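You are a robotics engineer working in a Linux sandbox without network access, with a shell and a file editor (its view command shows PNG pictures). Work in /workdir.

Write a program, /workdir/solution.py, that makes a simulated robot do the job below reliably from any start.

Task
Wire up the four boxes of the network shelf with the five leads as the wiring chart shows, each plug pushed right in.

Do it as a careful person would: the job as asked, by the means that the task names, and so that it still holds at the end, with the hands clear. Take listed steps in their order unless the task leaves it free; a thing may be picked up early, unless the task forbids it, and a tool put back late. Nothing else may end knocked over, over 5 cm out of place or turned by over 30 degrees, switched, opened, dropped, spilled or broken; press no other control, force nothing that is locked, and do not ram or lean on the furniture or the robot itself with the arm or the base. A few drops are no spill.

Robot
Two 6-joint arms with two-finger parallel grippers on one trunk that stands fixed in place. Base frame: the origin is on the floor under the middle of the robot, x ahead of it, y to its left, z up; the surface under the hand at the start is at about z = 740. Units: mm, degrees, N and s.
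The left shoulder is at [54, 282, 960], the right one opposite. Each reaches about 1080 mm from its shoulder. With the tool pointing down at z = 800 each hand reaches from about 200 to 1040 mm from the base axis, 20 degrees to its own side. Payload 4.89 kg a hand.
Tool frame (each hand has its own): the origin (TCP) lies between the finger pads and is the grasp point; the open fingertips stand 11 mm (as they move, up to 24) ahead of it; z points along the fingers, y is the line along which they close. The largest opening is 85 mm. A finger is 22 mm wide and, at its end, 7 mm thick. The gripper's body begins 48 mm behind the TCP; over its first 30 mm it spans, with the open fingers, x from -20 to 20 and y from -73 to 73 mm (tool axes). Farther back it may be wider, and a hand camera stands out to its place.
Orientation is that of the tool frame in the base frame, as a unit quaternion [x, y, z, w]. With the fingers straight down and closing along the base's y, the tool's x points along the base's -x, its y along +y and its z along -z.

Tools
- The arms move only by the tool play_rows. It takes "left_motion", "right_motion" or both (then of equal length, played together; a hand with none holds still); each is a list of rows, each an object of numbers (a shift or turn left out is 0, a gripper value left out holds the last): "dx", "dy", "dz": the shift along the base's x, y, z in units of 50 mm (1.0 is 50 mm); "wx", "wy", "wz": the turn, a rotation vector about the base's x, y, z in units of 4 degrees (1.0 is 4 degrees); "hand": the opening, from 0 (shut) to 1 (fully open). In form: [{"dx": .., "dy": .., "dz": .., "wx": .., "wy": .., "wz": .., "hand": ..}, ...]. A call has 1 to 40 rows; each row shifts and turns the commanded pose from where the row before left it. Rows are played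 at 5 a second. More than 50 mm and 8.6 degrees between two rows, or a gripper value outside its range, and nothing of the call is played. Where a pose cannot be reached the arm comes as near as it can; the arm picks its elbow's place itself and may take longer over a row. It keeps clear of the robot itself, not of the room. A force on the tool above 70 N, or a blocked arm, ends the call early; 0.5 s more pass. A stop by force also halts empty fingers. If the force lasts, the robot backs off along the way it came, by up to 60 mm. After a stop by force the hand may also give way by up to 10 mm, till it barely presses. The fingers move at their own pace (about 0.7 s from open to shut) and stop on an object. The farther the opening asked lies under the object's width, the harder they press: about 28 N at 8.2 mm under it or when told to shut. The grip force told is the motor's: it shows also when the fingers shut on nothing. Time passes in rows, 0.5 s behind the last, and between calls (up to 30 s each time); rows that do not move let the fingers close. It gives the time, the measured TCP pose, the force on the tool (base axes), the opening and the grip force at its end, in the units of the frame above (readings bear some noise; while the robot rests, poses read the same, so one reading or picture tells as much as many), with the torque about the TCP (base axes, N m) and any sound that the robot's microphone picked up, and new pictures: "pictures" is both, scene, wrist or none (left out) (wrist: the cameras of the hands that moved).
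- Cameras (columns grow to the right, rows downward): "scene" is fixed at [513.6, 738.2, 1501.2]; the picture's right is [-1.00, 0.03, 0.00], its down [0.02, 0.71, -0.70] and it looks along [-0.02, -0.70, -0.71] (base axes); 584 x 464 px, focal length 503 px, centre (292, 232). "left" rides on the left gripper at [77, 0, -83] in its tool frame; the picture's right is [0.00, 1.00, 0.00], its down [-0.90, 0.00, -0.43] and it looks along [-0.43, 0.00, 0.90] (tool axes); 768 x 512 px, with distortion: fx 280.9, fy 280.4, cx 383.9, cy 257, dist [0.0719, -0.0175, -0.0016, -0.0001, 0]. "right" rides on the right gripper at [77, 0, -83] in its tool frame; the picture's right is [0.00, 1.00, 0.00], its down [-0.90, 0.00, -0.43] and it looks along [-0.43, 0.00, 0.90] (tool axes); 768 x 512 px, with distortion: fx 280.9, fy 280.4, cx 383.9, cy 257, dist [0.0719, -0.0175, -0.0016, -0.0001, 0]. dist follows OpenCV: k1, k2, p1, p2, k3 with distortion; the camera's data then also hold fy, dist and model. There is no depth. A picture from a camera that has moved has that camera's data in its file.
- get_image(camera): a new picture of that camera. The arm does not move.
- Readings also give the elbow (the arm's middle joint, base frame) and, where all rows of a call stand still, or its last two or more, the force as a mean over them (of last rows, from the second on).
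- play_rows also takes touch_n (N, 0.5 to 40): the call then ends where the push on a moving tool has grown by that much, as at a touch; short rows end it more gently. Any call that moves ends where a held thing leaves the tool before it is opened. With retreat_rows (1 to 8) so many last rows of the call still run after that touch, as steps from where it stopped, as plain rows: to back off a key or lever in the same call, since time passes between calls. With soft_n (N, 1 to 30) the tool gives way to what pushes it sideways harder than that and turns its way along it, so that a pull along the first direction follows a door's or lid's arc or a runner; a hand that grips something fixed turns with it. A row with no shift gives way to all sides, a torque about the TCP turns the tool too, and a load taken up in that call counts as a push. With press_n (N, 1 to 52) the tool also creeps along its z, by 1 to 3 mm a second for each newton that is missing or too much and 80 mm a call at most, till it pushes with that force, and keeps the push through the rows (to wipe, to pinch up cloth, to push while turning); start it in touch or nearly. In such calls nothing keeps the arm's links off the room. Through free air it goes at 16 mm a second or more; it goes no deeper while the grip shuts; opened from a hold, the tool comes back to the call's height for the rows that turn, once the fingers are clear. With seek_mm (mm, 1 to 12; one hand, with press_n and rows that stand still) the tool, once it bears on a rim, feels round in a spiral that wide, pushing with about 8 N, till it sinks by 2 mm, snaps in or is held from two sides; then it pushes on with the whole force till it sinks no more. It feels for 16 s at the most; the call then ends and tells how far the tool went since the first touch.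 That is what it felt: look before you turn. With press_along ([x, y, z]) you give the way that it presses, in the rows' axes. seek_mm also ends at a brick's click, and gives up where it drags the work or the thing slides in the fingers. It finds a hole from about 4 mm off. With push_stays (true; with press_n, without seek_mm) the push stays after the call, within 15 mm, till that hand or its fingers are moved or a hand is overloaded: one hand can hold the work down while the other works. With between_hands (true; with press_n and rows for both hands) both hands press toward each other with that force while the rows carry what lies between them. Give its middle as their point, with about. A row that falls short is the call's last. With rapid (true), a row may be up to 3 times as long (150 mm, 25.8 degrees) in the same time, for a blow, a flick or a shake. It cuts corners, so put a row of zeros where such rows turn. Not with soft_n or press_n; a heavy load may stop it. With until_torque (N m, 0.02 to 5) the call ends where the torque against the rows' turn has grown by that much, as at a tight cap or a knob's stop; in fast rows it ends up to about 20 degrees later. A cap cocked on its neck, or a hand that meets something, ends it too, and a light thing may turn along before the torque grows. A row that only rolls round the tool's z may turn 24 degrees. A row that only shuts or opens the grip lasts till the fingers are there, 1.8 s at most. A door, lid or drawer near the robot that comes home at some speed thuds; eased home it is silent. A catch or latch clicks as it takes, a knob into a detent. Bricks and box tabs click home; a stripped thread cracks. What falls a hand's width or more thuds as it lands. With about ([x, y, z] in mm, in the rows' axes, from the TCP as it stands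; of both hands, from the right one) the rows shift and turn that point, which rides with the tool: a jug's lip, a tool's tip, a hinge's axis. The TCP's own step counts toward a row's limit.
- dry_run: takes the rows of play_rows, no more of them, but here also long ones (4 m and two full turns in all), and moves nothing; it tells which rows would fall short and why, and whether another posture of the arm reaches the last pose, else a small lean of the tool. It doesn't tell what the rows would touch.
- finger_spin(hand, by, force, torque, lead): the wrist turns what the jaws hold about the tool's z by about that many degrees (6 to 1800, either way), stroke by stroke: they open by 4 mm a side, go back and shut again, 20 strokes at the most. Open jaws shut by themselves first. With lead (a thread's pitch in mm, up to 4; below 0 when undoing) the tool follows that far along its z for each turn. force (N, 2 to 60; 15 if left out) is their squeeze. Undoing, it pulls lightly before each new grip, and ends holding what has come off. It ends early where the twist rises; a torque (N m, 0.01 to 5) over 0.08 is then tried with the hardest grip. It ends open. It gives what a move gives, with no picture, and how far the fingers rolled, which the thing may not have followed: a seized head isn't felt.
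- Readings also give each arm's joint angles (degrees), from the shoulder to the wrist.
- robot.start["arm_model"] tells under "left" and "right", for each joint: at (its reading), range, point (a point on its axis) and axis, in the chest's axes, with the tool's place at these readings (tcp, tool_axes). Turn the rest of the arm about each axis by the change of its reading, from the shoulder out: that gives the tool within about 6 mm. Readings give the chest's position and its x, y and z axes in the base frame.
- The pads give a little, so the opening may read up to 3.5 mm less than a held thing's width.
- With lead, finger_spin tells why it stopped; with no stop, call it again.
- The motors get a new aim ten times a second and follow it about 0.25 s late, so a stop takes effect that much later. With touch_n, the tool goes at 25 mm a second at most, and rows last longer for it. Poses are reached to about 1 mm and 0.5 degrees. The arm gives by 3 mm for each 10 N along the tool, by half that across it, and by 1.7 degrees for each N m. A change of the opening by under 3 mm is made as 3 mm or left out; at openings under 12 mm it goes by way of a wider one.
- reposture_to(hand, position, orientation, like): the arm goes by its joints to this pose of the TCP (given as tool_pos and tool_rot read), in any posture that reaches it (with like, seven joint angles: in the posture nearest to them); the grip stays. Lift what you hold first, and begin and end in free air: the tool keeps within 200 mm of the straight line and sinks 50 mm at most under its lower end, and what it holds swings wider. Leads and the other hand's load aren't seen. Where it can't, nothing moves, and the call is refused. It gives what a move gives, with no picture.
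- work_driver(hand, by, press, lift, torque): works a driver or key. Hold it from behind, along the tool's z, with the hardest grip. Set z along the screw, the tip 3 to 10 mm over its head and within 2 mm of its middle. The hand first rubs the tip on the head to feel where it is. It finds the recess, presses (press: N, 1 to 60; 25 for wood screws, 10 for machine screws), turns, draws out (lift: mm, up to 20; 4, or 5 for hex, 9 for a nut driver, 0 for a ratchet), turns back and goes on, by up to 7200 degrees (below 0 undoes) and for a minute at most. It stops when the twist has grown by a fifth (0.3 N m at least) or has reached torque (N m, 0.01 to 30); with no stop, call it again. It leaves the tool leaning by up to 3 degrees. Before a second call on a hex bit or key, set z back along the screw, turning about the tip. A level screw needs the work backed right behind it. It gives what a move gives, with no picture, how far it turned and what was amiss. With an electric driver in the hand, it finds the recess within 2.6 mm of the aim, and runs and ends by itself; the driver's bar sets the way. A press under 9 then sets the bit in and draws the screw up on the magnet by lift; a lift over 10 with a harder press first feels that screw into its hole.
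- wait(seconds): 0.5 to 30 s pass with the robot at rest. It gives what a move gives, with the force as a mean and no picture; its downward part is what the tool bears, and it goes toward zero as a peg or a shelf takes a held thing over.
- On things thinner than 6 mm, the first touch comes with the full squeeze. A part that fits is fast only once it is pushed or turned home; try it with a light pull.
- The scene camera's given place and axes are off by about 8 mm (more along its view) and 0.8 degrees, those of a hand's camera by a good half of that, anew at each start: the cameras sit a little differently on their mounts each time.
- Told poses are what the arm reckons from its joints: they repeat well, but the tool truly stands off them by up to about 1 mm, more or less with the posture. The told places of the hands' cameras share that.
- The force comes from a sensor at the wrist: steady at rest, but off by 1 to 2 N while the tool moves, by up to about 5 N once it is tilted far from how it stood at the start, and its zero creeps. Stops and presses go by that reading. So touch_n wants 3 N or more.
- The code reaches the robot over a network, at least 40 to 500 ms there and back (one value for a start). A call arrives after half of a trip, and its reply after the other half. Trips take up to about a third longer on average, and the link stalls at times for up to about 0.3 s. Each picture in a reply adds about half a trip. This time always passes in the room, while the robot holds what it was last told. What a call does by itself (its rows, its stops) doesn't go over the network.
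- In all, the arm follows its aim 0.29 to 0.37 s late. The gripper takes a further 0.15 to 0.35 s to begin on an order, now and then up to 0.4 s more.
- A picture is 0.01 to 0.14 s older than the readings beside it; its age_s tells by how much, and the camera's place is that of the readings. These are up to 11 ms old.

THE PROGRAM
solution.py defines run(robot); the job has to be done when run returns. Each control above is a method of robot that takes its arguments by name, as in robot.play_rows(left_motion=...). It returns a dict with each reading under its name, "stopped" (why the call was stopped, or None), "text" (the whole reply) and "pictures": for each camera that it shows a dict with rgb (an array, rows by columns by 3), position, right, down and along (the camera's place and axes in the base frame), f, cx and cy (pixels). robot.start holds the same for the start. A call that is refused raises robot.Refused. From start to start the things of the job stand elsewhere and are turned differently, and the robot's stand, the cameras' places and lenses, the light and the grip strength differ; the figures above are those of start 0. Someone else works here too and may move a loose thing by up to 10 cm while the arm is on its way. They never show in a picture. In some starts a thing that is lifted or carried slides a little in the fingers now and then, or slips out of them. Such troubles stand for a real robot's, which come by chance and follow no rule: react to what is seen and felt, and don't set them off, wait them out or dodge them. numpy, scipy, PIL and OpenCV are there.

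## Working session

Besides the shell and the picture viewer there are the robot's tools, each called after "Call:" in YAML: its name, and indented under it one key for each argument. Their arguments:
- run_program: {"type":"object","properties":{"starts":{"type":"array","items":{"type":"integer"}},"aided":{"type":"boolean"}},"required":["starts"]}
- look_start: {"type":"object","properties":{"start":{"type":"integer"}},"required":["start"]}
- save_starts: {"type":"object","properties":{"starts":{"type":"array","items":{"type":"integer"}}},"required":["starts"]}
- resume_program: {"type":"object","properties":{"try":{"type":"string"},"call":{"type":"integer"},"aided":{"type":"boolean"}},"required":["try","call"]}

Start 0 reads:
time_s: 0.0
left_tool_pos: [493.4, 266.3, 1105.2]
left_tool_rot: [0.0, 1.0, 0.0, 0.0]
left_wrist_force: [0.0, 0.0, 0.0]
left_ft_torque: [0.0, 0.0, 0.0]
left_opening: 85.1
left_gripper_force: 0.0
left_joint angles: [2.6, -6.8, 0.0, 101.9, 95.1, 90.0, 2.5]
left_elbow: [9.0, 415.1, 1382.1]
right_tool_pos: [558.5, -213.0, 1034.2]
right_tool_rot: [0.0, 1.0, 0.0, 0.0]
right_wrist_force: [0.0, 0.0, 0.0]
right_ft_torque: [0.0, 0.0, 0.0]
right_opening: 85.1
right_gripper_force: 0.1
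right_joint angles: [8.1, 6.1, 0.0, 99.6, 105.8, 90.0, 8.1]
right_elbow: [104.0, -407.0, 1383.0]
chest position: [-0.2, 0.0, 960.1]
chest axes: [[1.0, 0.0, 0.0], [0.0, 1.0, 0.0], [0.0, 0.0, 1.0]]
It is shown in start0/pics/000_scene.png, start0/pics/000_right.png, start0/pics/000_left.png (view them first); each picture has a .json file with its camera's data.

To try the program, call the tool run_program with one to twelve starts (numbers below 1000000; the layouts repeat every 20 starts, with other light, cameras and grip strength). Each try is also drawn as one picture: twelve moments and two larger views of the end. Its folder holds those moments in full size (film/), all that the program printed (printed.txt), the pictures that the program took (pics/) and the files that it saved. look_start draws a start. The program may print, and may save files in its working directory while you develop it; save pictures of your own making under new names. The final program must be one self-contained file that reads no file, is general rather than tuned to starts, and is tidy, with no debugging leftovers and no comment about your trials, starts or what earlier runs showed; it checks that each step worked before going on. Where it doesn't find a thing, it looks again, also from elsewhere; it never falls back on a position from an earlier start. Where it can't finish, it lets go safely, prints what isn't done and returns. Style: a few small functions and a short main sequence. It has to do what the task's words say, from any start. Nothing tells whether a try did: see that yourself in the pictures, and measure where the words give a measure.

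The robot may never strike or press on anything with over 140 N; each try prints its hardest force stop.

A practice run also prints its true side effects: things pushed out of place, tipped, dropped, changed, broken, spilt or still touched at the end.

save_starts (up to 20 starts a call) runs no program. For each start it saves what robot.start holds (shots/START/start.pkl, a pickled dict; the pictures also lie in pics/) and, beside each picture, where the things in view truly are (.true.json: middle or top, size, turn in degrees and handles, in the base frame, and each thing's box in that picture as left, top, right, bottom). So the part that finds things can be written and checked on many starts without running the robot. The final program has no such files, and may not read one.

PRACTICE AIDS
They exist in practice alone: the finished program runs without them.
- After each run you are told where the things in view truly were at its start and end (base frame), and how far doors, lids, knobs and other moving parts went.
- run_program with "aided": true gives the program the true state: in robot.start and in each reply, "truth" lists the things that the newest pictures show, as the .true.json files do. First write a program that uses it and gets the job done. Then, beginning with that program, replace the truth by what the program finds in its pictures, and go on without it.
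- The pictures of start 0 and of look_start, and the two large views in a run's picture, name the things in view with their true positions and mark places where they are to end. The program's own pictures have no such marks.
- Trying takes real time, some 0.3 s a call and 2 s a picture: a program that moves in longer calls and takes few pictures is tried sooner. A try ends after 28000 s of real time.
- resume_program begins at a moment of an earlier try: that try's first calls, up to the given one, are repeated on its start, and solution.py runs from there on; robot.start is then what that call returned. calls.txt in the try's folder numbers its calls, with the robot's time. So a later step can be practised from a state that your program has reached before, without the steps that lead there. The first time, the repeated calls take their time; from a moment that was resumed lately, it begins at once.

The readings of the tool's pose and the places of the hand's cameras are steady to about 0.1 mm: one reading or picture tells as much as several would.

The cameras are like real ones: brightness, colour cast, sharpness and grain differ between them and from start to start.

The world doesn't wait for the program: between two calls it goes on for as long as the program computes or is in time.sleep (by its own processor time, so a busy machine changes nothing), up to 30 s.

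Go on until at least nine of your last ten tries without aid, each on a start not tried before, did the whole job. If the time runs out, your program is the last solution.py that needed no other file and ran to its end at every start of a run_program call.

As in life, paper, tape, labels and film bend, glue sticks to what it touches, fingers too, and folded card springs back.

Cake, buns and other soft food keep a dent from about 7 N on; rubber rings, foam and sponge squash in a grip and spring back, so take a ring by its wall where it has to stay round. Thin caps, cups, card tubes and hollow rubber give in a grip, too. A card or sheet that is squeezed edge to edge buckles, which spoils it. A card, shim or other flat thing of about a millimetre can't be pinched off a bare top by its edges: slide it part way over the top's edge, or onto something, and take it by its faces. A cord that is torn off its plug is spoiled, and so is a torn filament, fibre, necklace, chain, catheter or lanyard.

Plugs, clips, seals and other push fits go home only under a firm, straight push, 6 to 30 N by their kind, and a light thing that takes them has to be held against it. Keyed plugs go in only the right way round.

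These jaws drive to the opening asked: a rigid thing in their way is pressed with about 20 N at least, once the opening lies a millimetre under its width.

```bash
cd /workdir; ls -laR . | head -50; cat start0/pics/*.json; nproc; free -g; python3 -c "import cv2, scipy, numpy; print(cv2.__version__, scipy.__version__, numpy.__version__)"; pip list 2>/dev/null
```

```text
.:
total 16
drwxr-xr-x  4 agent agent 4096 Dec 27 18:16 .
drwxr-xr-x 22 root  root  4096 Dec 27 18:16 ..
drwxr-xr-x  2 agent agent 4096 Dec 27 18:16 pics
drwxr-xr-x  3 agent agent 4096 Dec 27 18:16 start0

./pics:
total 8
drwxr-xr-x 2 agent agent 4096 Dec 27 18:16 .
drwxr-xr-x 4 agent agent 4096 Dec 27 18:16 ..

./start0:
total 12
drwxr-xr-x 3 agent agent 4096 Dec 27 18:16 .
drwxr-xr-x 4 agent agent 4096 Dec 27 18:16 ..
drwxr-xr-x 2 agent agent 4096 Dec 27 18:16 pics

./start0/pics:
total 1492
drwxr-xr-x 2 agent agent   4096 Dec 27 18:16 .
drwxr-xr-x 3 agent agent   4096 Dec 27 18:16 ..
-rw-r--r-- 1 agent agent    273 Jan  1  1970 000_left.json
-rw-r--r-- 1 agent agent 494851 Jan  1  1970 000_left.png
-rw-r--r-- 1 agent agent    274 Jan  1  1970 000_right.json
-rw-r--r-- 1 agent agent 591467 Jan  1  1970 000_right.png
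-rw-r--r-- 1 agent agent    195 Jan  1  1970 000_scene.json
-rw-r--r-- 1 agent agent 417346 Jan  1  1970 000_scene.png
{"position": [417.2, 266.6, 1188.5], "right": [0.0007, 1.0, 0.0005], "down": [0.9021, -0.0008, 0.4313], "along": [0.4313, 0.0002, -0.9021], "f": 280.9, "cx": 383.9, "cy": 257.0, "fy": 280.4, "dist": [0.0719, -0.0175, -0.0016, -0.0001, 0], "model": "radial", "age_s": 0.029}{"position": [480.6, -213.6, 1117.8], "right": [-0.0008, 1.0, 0.0009], "down": [0.9022, 0.0003, 0.4315], "along": [0.4315, 0.0011, -0.9022], "f": 280.9, "cx": 383.9, "cy": 257.0, "fy": 280.4, "dist": [0.0719, -0.0175, -0.0016, -0.0001, 0], "model": "radial", "age_s": 0.031}{"position": [513.6, 738.2, 1501.2], "right": [-0.9995, 0.0323, 0.0], "down": [0.023, 0.7113, -0.7026], "along": [-0.0227, -0.7022, -0.7116], "f": 503.4, "cx": 292.0, "cy": 232.0, "age_s": 0.035}2
               total        used        free      shared  buff/cache   available
Mem:               3           0           3           0           0           3
Swap:              0           0           0
4.12.0 1.16.1 2.3.5
```

View /workdir/start0/pics/000_scene.png

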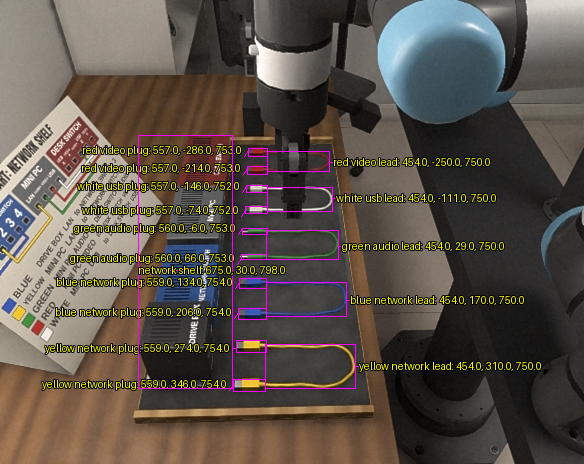

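View /workdir/start0/pics/000_left.png

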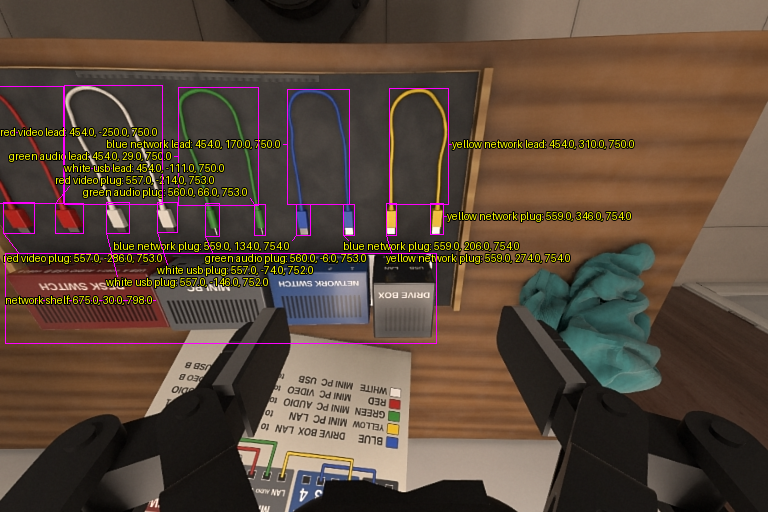

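View /workdir/start0/pics/000_right.png

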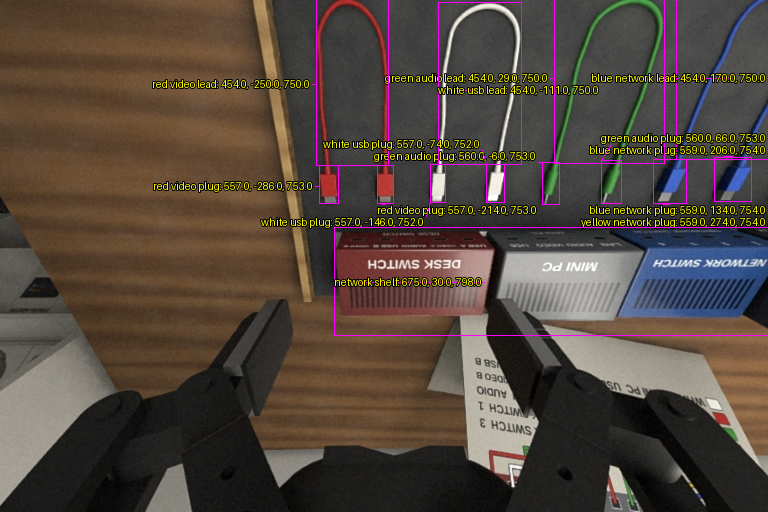

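Call:
save_starts:
  starts: [0,1,2,3,4,5,6,7,8,9,10,11,12,13,14,15,16,17,18,19]

```text
shots/0: start.pkl, pics/000_scene.true.json, pics/000_right.true.json, pics/000_left.true.json
shots/1: start.pkl, pics/000_scene.true.json, pics/000_right.true.json, pics/000_left.true.json
shots/2: start.pkl, pics/000_scene.true.json, pics/000_right.true.json, pics/000_left.true.json
shots/3: start.pkl, pics/000_scene.true.json, pics/000_right.true.json, pics/000_left.true.json
shots/4: start.pkl, pics/000_scene.true.json, pics/000_right.true.json, pics/000_left.true.json
shots/5: start.pkl, pics/000_scene.true.json, pics/000_right.true.json, pics/000_left.true.json
shots/6: start.pkl, pics/000_scene.true.json, pics/000_right.true.json, pics/000_left.true.json
shots/7: start.pkl, pics/000_scene.true.json, pics/000_right.true.json, pics/000_left.true.json
shots/8: start.pkl, pics/000_scene.true.json, pics/000_right.true.json, pics/000_left.true.json
shots/9: start.pkl, pics/000_scene.true.json, pics/000_right.true.json, pics/000_left.true.json
shots/10: start.pkl, pics/000_scene.true.json, pics/000_right.true.json, pics/000_left.true.json
shots/11: start.pkl, pics/000_scene.true.json, pics/000_right.true.json, pics/000_left.true.json
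shots/12: start.pkl, pics/000_scene.true.json, pics/000_right.true.json, pics/000_left.true.json
shots/13: start.pkl, pics/000_scene.true.json, pics/000_right.true.json, pics/000_left.true.json
shots/14: start.pkl, pics/000_scene.true.json, pics/000_right.true.json, pics/000_left.true.json
shots/15: start.pkl, pics/000_scene.true.json, pics/000_right.true.json, pics/000_left.true.json
shots/16: start.pkl, pics/000_scene.true.json, pics/000_right.true.json, pics/000_left.true.json
shots/17: start.pkl, pics/000_scene.true.json, pics/000_right.true.json, pics/000_left.true.json
shots/18: start.pkl, pics/000_scene.true.json, pics/000_right.true.json, pics/000_left.true.json
shots/19: start.pkl, pics/000_scene.true.json, pics/000_right.true.json, pics/000_left.true.json
```

```bash
cd /workdir; ls -R shots/0; cat shots/0/pics/000_left.true.json; echo; python3 -c "
import pickle
d=pickle.load(open('shots/0/start.pkl','rb'))
for k,v in d.items():
    if k=='pictures':
        for c,p in v.items(): print(c,{a:(b if a!='rgb' else b.shape) for a,b in p.items()})
    else: print(k,repr(v))
"; python3 -c "import matplotlib" ; python3 -c "import torch"; python3 -c "import sklearn"; fc-list | head -30; find / -name "*.ttf" -o -name "*.otf" 2>/dev/null | head -30; python3 --version
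```

```text
shots/0:
pics
start.pkl

shots/0/pics:
000_left.json
000_left.png
000_left.true.json
000_right.json
000_right.png
000_right.true.json
000_scene.json
000_scene.png
000_scene.true.json
{"time_s": 0.0, "things": [{"name": "blue network lead", "centre": [454.0, 170.0, 750.0], "corners": [[395.0, 194.0, 750.0], [393.0, 144.0, 750.0], [536.0, 134.0, 754.0], [536.0, 206.0, 754.0]], "top_z": 754.0, "box": [287, 89, 349, 204]}, {"name": "blue network plug", "centre": [559.0, 206.0, 754.0], "size": [15.0, 13.0, 51.0], "yaw": -90.0, "tilt": 90, "foot_top_z": [748.0, 761.0], "box": [343, 204, 354, 235]}, {"name": "blue network plug", "centre": [559.0, 134.0, 754.0], "size": [15.0, 13.0, 51.0], "yaw": -90.0, "tilt": 90, "foot_top_z": [748.0, 761.0], "box": [296, 204, 310, 235]}, {"name": "yellow network lead", "centre": [454.0, 310.0, 750.0], "corners": [[394.0, 329.0, 750.0], [397.0, 281.0, 750.0], [536.0, 274.0, 754.0], [536.0, 346.0, 754.0]], "top_z": 754.0, "box": [389, 88, 448, 204]}, {"name": "yellow network plug", "centre": [559.0, 346.0, 754.0], "size": [15.0, 13.0, 51.0], "yaw": -90.0, "tilt": 90, "foot_top_z": [748.0, 761.0], "box": [430, 203, 443, 234]}, {"name": "yellow network plug", "centre": [559.0, 274.0, 754.0], "size": [15.0, 13.0, 51.0], "yaw": -90.0, "tilt": 90, "foot_top_z": [748.0, 761.0], "box": [386, 203, 396, 235]}, {"name": "green audio lead", "centre": [454.0, 29.0, 750.0], "corners": [[396.0, 53.0, 750.0], [397.0, 1.0, 750.0], [536.0, -6.0, 753.0], [536.0, 66.0, 753.0]], "top_z": 753.0, "box": [178, 87, 258, 205]}, {"name": "green audio plug", "centre": [560.0, 66.0, 753.0], "size": [11.0, 11.0, 52.0], "yaw": -90.0, "tilt": 90, "foot_top_z": [748.0, 759.0], "box": [254, 204, 265, 235]}, {"name": "green audio plug", "centre": [560.0, -6.0, 753.0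], "size": [11.0, 11.0, 52.0], "yaw": -90.0, "tilt": 90, "foot_top_z": [748.0, 759.0], "box": [205, 203, 219, 236]}, {"name": "red video lead", "centre": [454.0, -250.0, 750.0], "corners": [[392.0, -230.0, 750.0], [391.0, -271.0, 750.0], [536.0, -286.0, 753.0], [536.0, -214.0, 753.0]], "top_z": 753.0, "box": [-14, 86, 63, 203]}, {"name": "red video plug", "centre": [557.0, -214.0, 753.0], "size": [20.0, 11.0, 47.0], "yaw": -90.0, "tilt": 90, "foot_top_z": [748.0, 759.0], "box": [55, 203, 83, 233]}, {"name": "red video plug", "centre": [557.0, -286.0, 753.0], "size": [20.0, 11.0, 47.0], "yaw": -90.0, "tilt": 90, "foot_top_z": [748.0, 759.0], "box": [3, 202, 34, 233]}, {"name": "white usb lead", "centre": [454.0, -111.0, 750.0], "corners": [[400.0, -84.0, 750.0], [397.0, -139.0, 750.0], [536.0, -146.0, 752.0], [536.0, -74.0, 752.0]], "top_z": 752.0, "box": [64, 85, 162, 204]}, {"name": "white usb plug", "centre": [557.0, -74.0, 752.0], "size": [16.0, 9.0, 47.0], "yaw": -90.0, "tilt": 90, "foot_top_z": [748.0, 757.0], "box": [157, 202, 177, 232]}, {"name": "white usb plug", "centre": [557.0, -146.0, 752.0], "size": [16.0, 9.0, 47.0], "yaw": -90.0, "tilt": 90, "foot_top_z": [748.0, 757.0], "box": [106, 202, 129, 233]}, {"name": "network shelf", "centre": [675.0, 30.0, 798.0], "size": [630.0, 106.0, 100.0], "yaw": -90.0, "tilt": 0, "foot_top_z": [748.0, 848.0], "box": [5, 253, 436, 343]}]}
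stopped None
text 'time_s: 0.0\nleft_tool_pos: [493.4, 266.3, 1105.2]\nleft_tool_rot: [0.0, 1.0, 0.0, 0.0]\nleft_wrist_force: [0.0, 0.0, 0.0]\nleft_ft_torque: [0.0, 0.0, 0.0]\nleft_opening: 85.1\nleft_gripper_force: 0.0\nleft_joint angles: [2.6, -6.8, 0.0, 101.9, 95.1, 90.0, 2.5]\nleft_elbow: [9.0, 415.1, 1382.1]\nright_tool_pos: [558.5, -213.0, 1034.2]\nright_tool_rot: [0.0, 1.0, 0.0, 0.0]\nright_wrist_force: [0.0, 0.0, 0.0]\nright_ft_torque: [0.0, 0.0, 0.0]\nright_opening: 85.1\nright_gripper_force: 0.1\nright_joint angles: [8.1, 6.1, 0.0, 99.6, 105.8, 90.0, 8.1]\nright_elbow: [104.0, -407.0, 1383.0]\nchest position: [-0.2, 0.0, 960.1]\nchest axes: [[1.0, 0.0, 0.0], [0.0, 1.0, 0.0], [0.0, 0.0, 1.0]]'
time_s 0.0
left_tool_pos [493.4, 266.3, 1105.2]
left_tool_rot [0.0, 1.0, 0.0, 0.0]
left_wrist_force [0.0, 0.0, 0.0]
left_ft_torque [0.0, 0.0, 0.0]
left_opening 85.1
left_gripper_force 0.0
left_joint angles [2.6, -6.8, 0.0, 101.9, 95.1, 90.0, 2.5]
left_elbow [9.0, 415.1, 1382.1]
right_tool_pos [558.5, -213.0, 1034.2]
right_tool_rot [0.0, 1.0, 0.0, 0.0]
right_wrist_force [0.0, 0.0, 0.0]
right_ft_torque [0.0, 0.0, 0.0]
right_opening 85.1
right_gripper_force 0.1
right_joint angles [8.1, 6.1, 0.0, 99.6, 105.8, 90.0, 8.1]
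right_elbow [104.0, -407.0, 1383.0]
chest position [-0.2, 0.0, 960.1]
chest axes [[1.0, 0.0, 0.0], [0.0, 1.0, 0.0], [0.0, 0.0, 1.0]]
scene {'position': array([ 513.6,  738.2, 1501.2]), 'right': array([-0.9995,  0.0323,  0.    ]), 'down': array([ 0.023 ,  0.7113, -0.7026]), 'along': array([-0.0227, -0.7022, -0.7116]), 'f': 503.4, 'cx': 292.0, 'cy': 232.0, 'age_s': 0.035, 'rgb': (464, 584, 3)}
right {'position': array([ 480.6, -213.6, 1117.8]), 'right': array([-8.e-04,  1.e+00,  9.e-04]), 'down': array([9.022e-01, 3.000e-04, 4.315e-01]), 'along': array([ 0.4315,  0.0011, -0.9022]), 'f': 280.9, 'cx': 383.9, 'cy': 257.0, 'fy': 280.4, 'dist': array([ 0.0719, -0.0175, -0.0016, -0.0001,  0.    ]), 'model': 'radial', 'age_s': 0.031, 'rgb': (512, 768, 3)}
left {'position': array([ 417.2,  266.6, 1188.5]), 'right': array([7.e-04, 1.e+00, 5.e-04]), 'down': array([ 9.021e-01, -8.000e-04,  4.313e-01]), 'along': array([ 4.313e-01,  2.000e-04, -9.021e-01]), 'f': 280.9, 'cx': 383.9, 'cy': 257.0, 'fy': 280.4, 'dist': array([ 0.0719, -0.0175, -0.0016, -0.0001,  0.    ]), 'model': 'radial', 'age_s': 0.029, 'rgb': (512, 768, 3)}
arm_model {'left': {'at': [2.56, -6.85, 0.0, 101.94, 95.11, 89.98, 2.53], 'range': [[-170.0, 170.0], [-95.0, 112.0], [0.0, 0.0], [2.0, 164.0], [-66.0, 273.0], [-170.0, 170.0], [-175.0, 175.0]], 'point': [[60.0, 420.0, 0.0], [53.8, 282.1, 0.0], [53.8, 282.1, 0.0], [9.1, 415.3, 422.0], [399.1, 397.8, 387.2], [393.5, 270.9, 387.2], [493.4, 266.4, 287.2]], 'axis': [[0.0, 0.0, -1.0], [0.0447, 0.999, 0.0], [0.0, 0.0, 0.0], [0.0447, 0.999, 0.0], [-0.0447, -0.999, 0.0], [0.999, -0.0447, 0.0004], [-0.0004, 0.0004, 1.0]], 'slides': [False, False, False, False, False, False, False], 'tcp': [493.5, 266.4, 145.2], 'tool_axes': [[-1.0, 0.0006, -0.0004], [0.0006, 1.0, -0.0004], [0.0004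, -0.0004, -1.0]]}, 'right': {'at': [8.15, 6.13, 0.0, 99.62, 105.78, 90.02, 8.11], 'range': [[-170.0, 170.0], [-95.0, 112.0], [0.0, 0.0], [2.0, 164.0], [-66.0, 273.0], [-170.0, 170.0], [-175.0, 175.0]], 'point': [[60.0, -420.0, 0.0], [40.4, -283.4, 0.0], [40.4, -283.4, 0.0], [104.0, -406.6, 422.6], [477.4, -353.2, 316.1], [459.4, -227.4, 316.1], [558.5, -213.3, 216.2]], 'axis': [[0.0, 0.0, 1.0], [-0.1418, 0.9899, 0.0], [0.0, 0.0, 0.0], [-0.1418, 0.9899, 0.0], [0.1418, -0.9899, 0.0], [-0.9899, -0.1418, -0.0005], [0.0005, -0.0003, -1.0]], 'slides': [False, False, False, False, False, False, False], 'tcp': [558.5, -213.3, 74.1], 'tool_axes': [[-1.0, -0.0007, -0.0005], [-0.0007, 1.0, -0.0003], [0.0005, -0.0003, -1.0]]}}
Python 3.13.15Traceback (most recent call last):
  File "<string>", line 1, in <module>
    import matplotlib
ModuleNotFoundError: No module named 'matplotlib'
Traceback (most recent call last):
  File "<string>", line 1, in <module>
    import torch
ModuleNotFoundError: No module named 'torch'
Traceback (most recent call last):
  File "<string>", line 1, in <module>
    import sklearn
ModuleNotFoundError: No module named 'sklearn'
bash: fc-list: command not found
```

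```bash
cd /workdir; mkdir -p tmp; python3 -c "
import cv2, numpy as np
for g in range(2):
    ims=[cv2.imread(f'shots/{i}/pics/000_scene.png') for i in range(g*10,g*10+10)]
    for i,im in enumerate(ims): cv2.putText(im,str(g*10+i),(10,30),0,1,(0,255,255),2)
    ims+= [ims[0]*0]*2
    m=np.vstack([np.hstack(ims[r*4:r*4+4]) for r in range(3)])
    cv2.imwrite(f'tmp/m{g}.jpg',m)
"
```

```text
(no output)
```

View /workdir/tmp/m0.jpg

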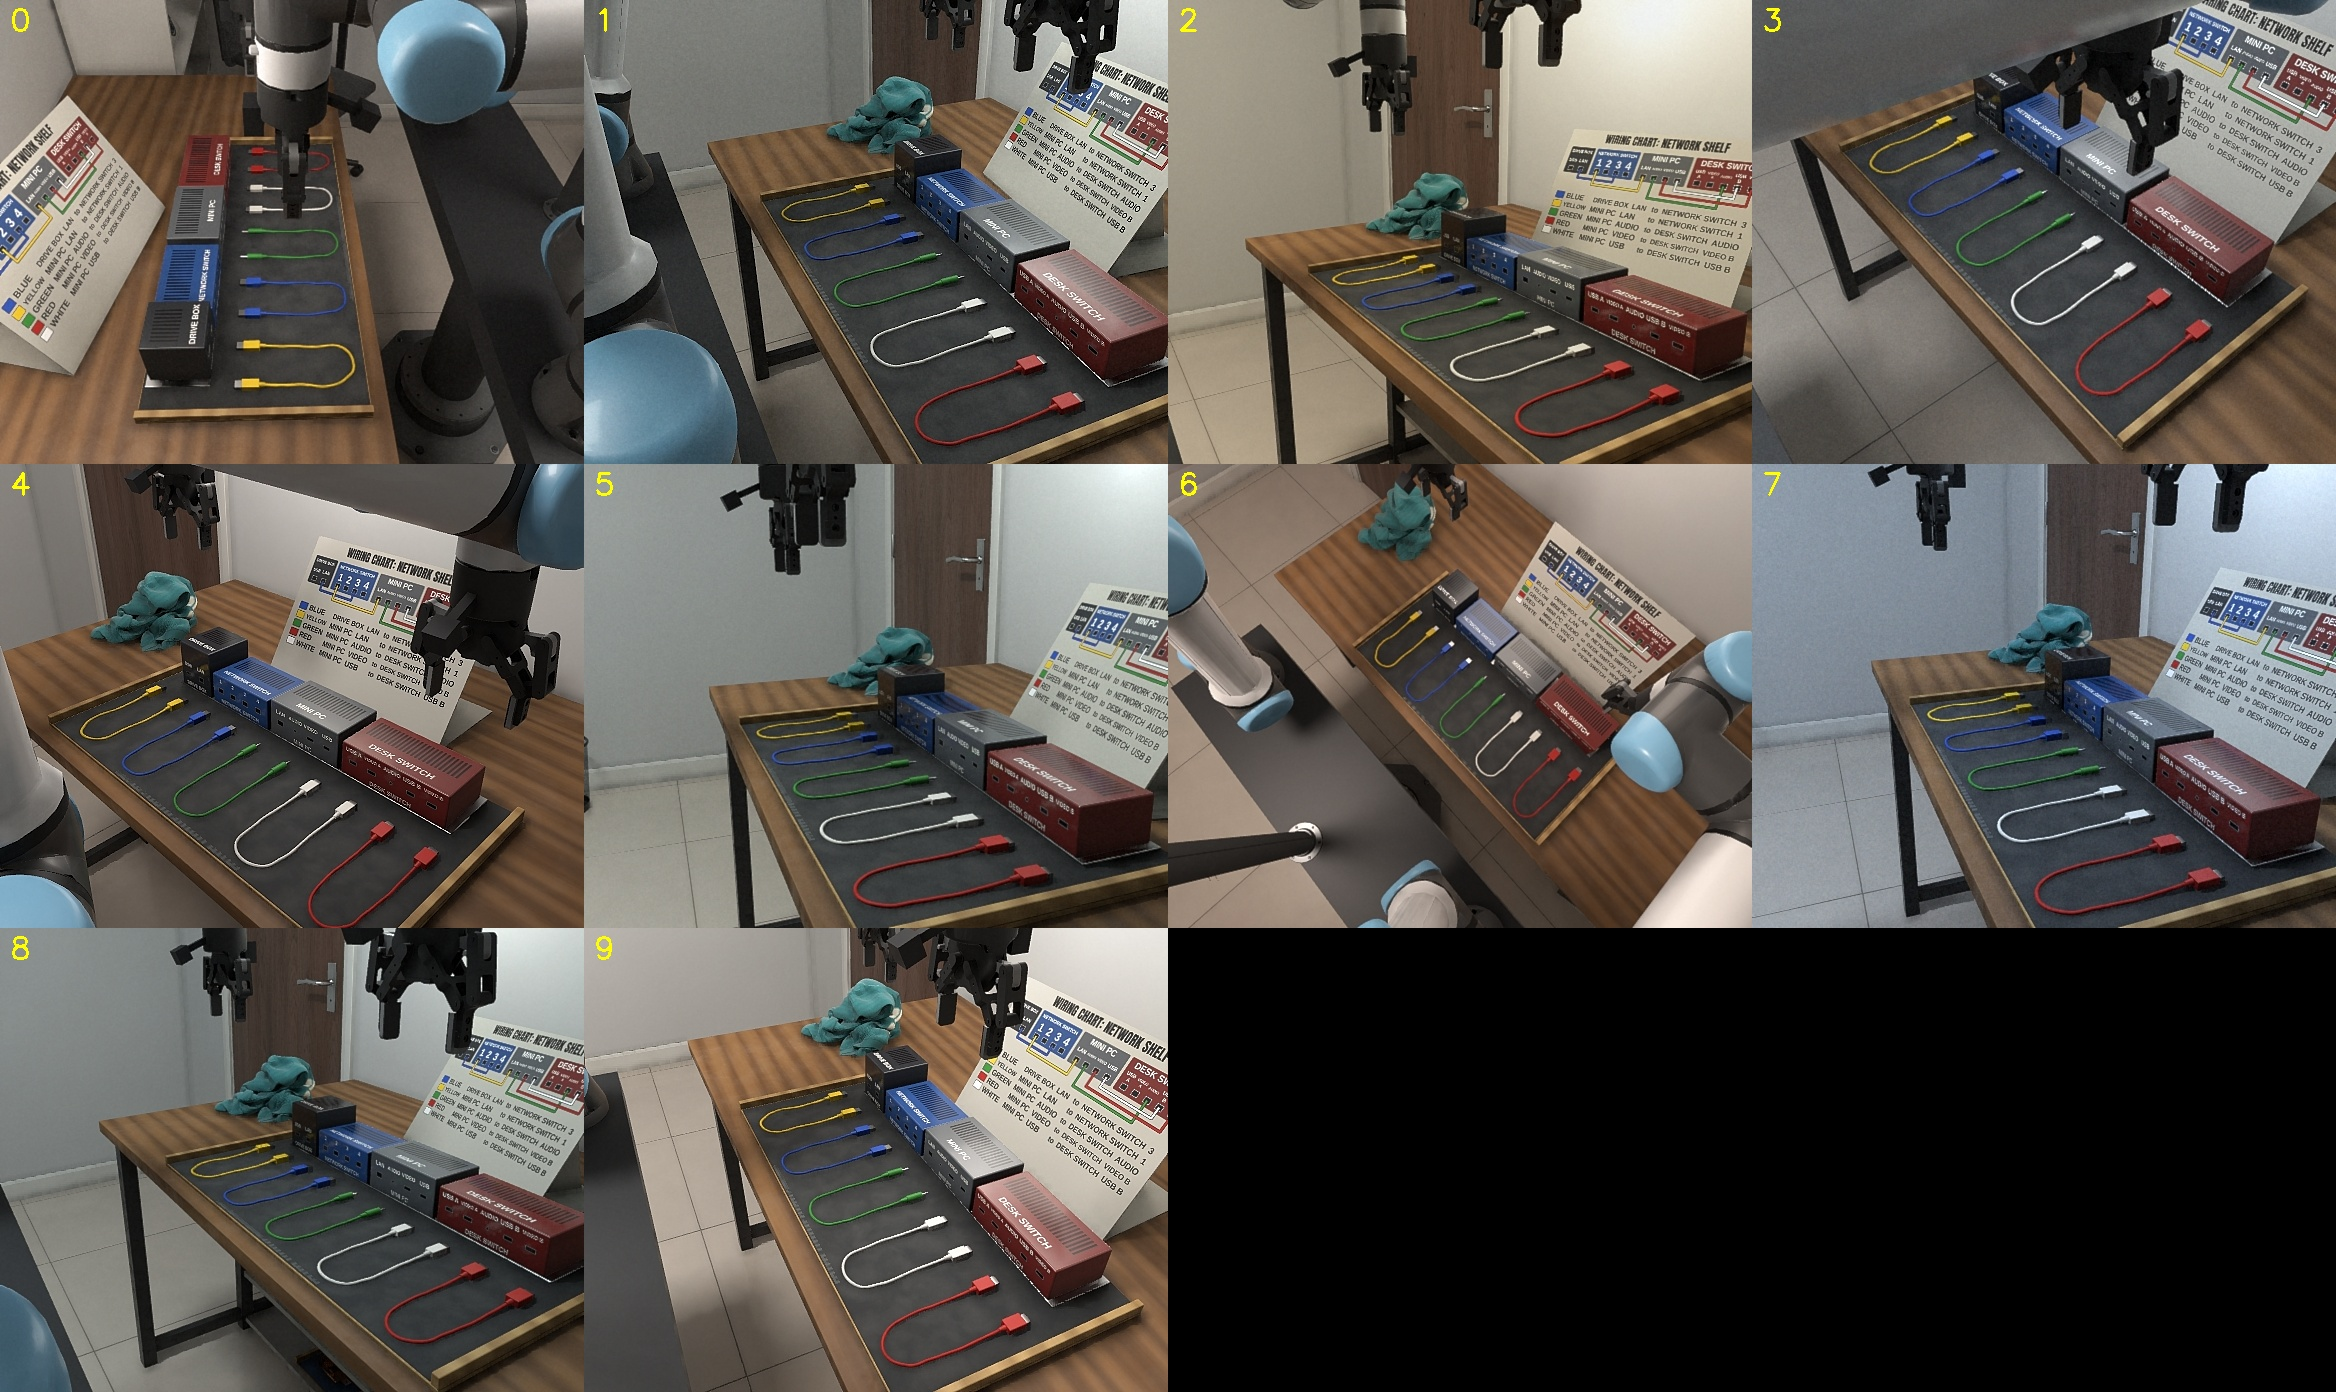

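View /workdir/tmp/m1.jpg

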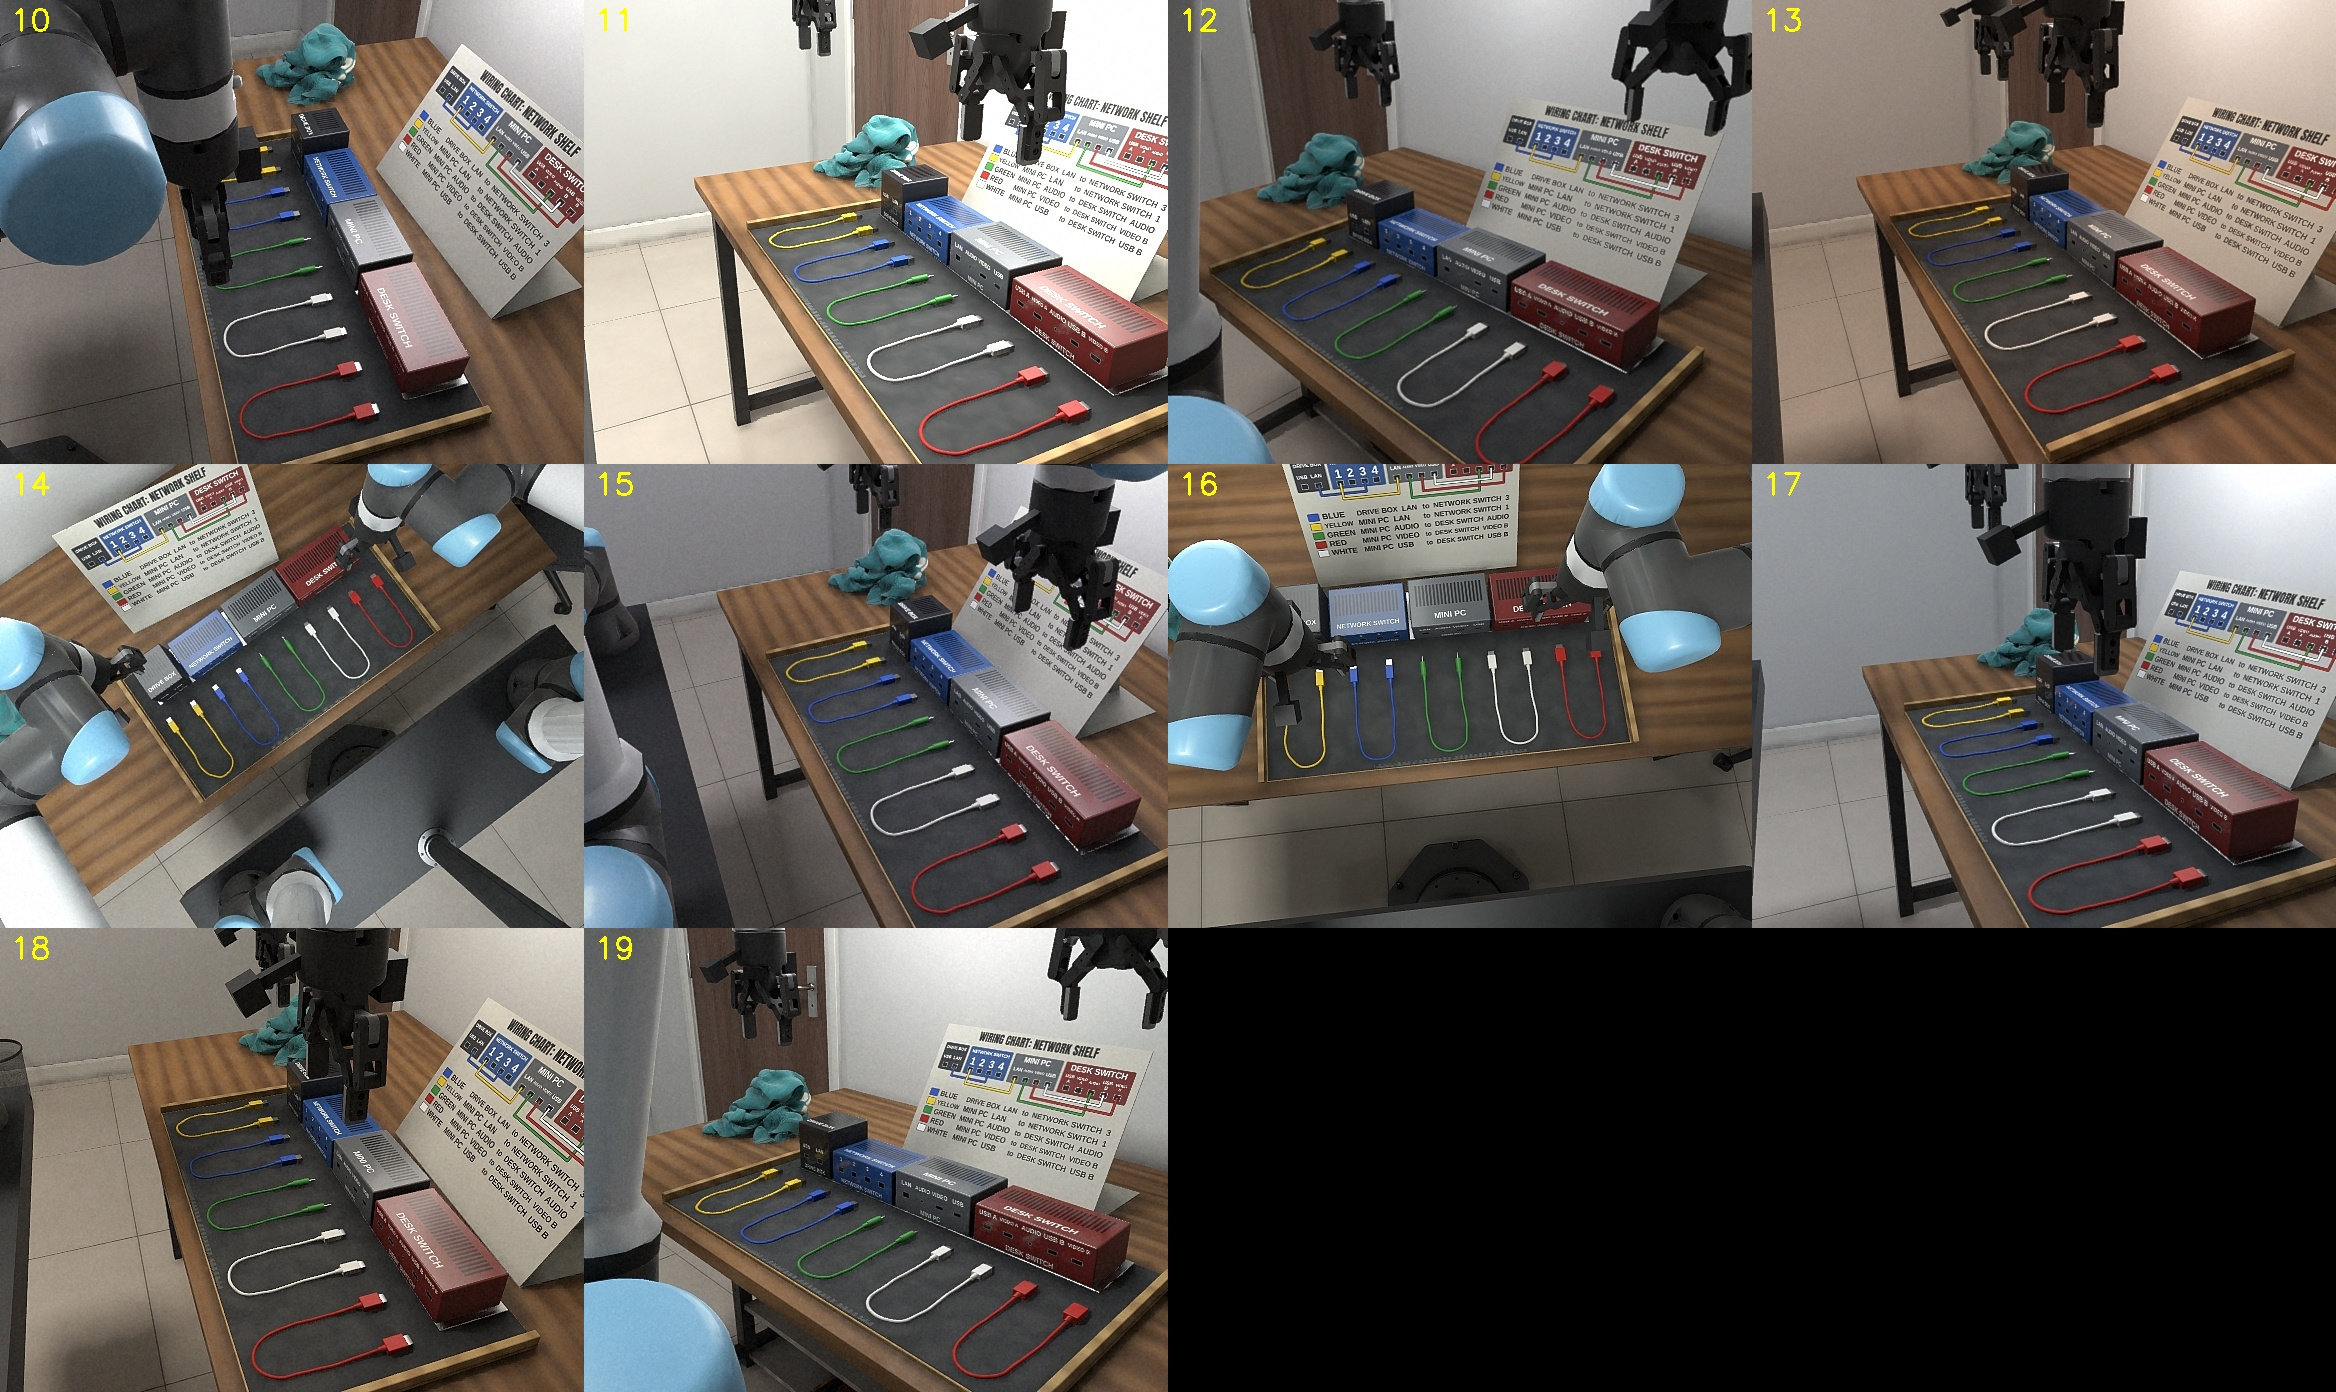

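```bash
cd /workdir; python3 -c "
import pickle, json, numpy as np
for i in range(20):
    d=pickle.load(open(f'shots/{i}/start.pkl','rb'))
    T={}
    for c in ['scene','left','right']:
        for t in json.load(open(f'shots/{i}/pics/000_{c}.true.json'))['things']:
            T[(t['name'],tuple(t['centre']))]=t
    sh=[t for t in T.values() if t['name']=='network shelf'][0]
    print(i,'shelf',sh['centre'],sh['yaw'],sh['size'],'L',d['left_tool_pos'],d['left_tool_rot'],'R',d['right_tool_pos'],d['right_tool_rot'], d['chest position'])
    a=np.radians(sh['yaw']+90); R=np.array([[np.cos(a),np.sin(a)],[-np.sin(a),np.cos(a)]])
    print('    ',[ (t['name'][:3],*np.round(R@(np.array(t['centre'][:2])-sh['centre'][:2])).astype(int).tolist(),t['yaw']-sh['yaw']) for t in sorted(T.values(),key=lambda t:t['centre'][1]) if 'plug' in t['name']])
    print('    ',set(t['name'] for t in T.values() if 'plug' not in t['name'] and 'lead' not in t['name']), {c:(p['f'],p['cx'],p['cy'],p['rgb'].shape) for c,p in d['pictures'].items()})
"
```

```text
0 shelf [675.0, 30.0, 798.0] -90.0 [630.0, 106.0, 100.0] L [493.4, 266.3, 1105.2] [0.0, 1.0, 0.0, 0.0] R [558.5, -213.0, 1034.2] [0.0, 1.0, 0.0, 0.0] [-0.2, 0.0, 960.1]
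     [('red', -118, -316, 0.0), ('red', -118, -244, 0.0), ('whi', -118, -176, 0.0), ('whi', -118, -104, 0.0), ('gre', -115, -36, 0.0), ('gre', -115, 36, 0.0), ('blu', -116, 104, 0.0), ('blu', -116, 176, 0.0), ('yel', -116, 244, 0.0), ('yel', -116, 316, 0.0)]
     {'network shelf'} {'scene': (503.4, 292.0, 232.0, (464, 584, 3)), 'right': (280.9, 383.9, 257.0, (512, 768, 3)), 'left': (280.9, 383.9, 257.0, (512, 768, 3))}Traceback (most recent call last):
  File "<string>", line 9, in <module>
    sh=[t for t in T.values() if t['name']=='network shelf'][0]
       ~~~~~~~~~~~~~~~~~~~~~~~~~~~~~~~~~~~~~~~~~~~~~~~~~~~~~^^^
IndexError: list index out of range
```

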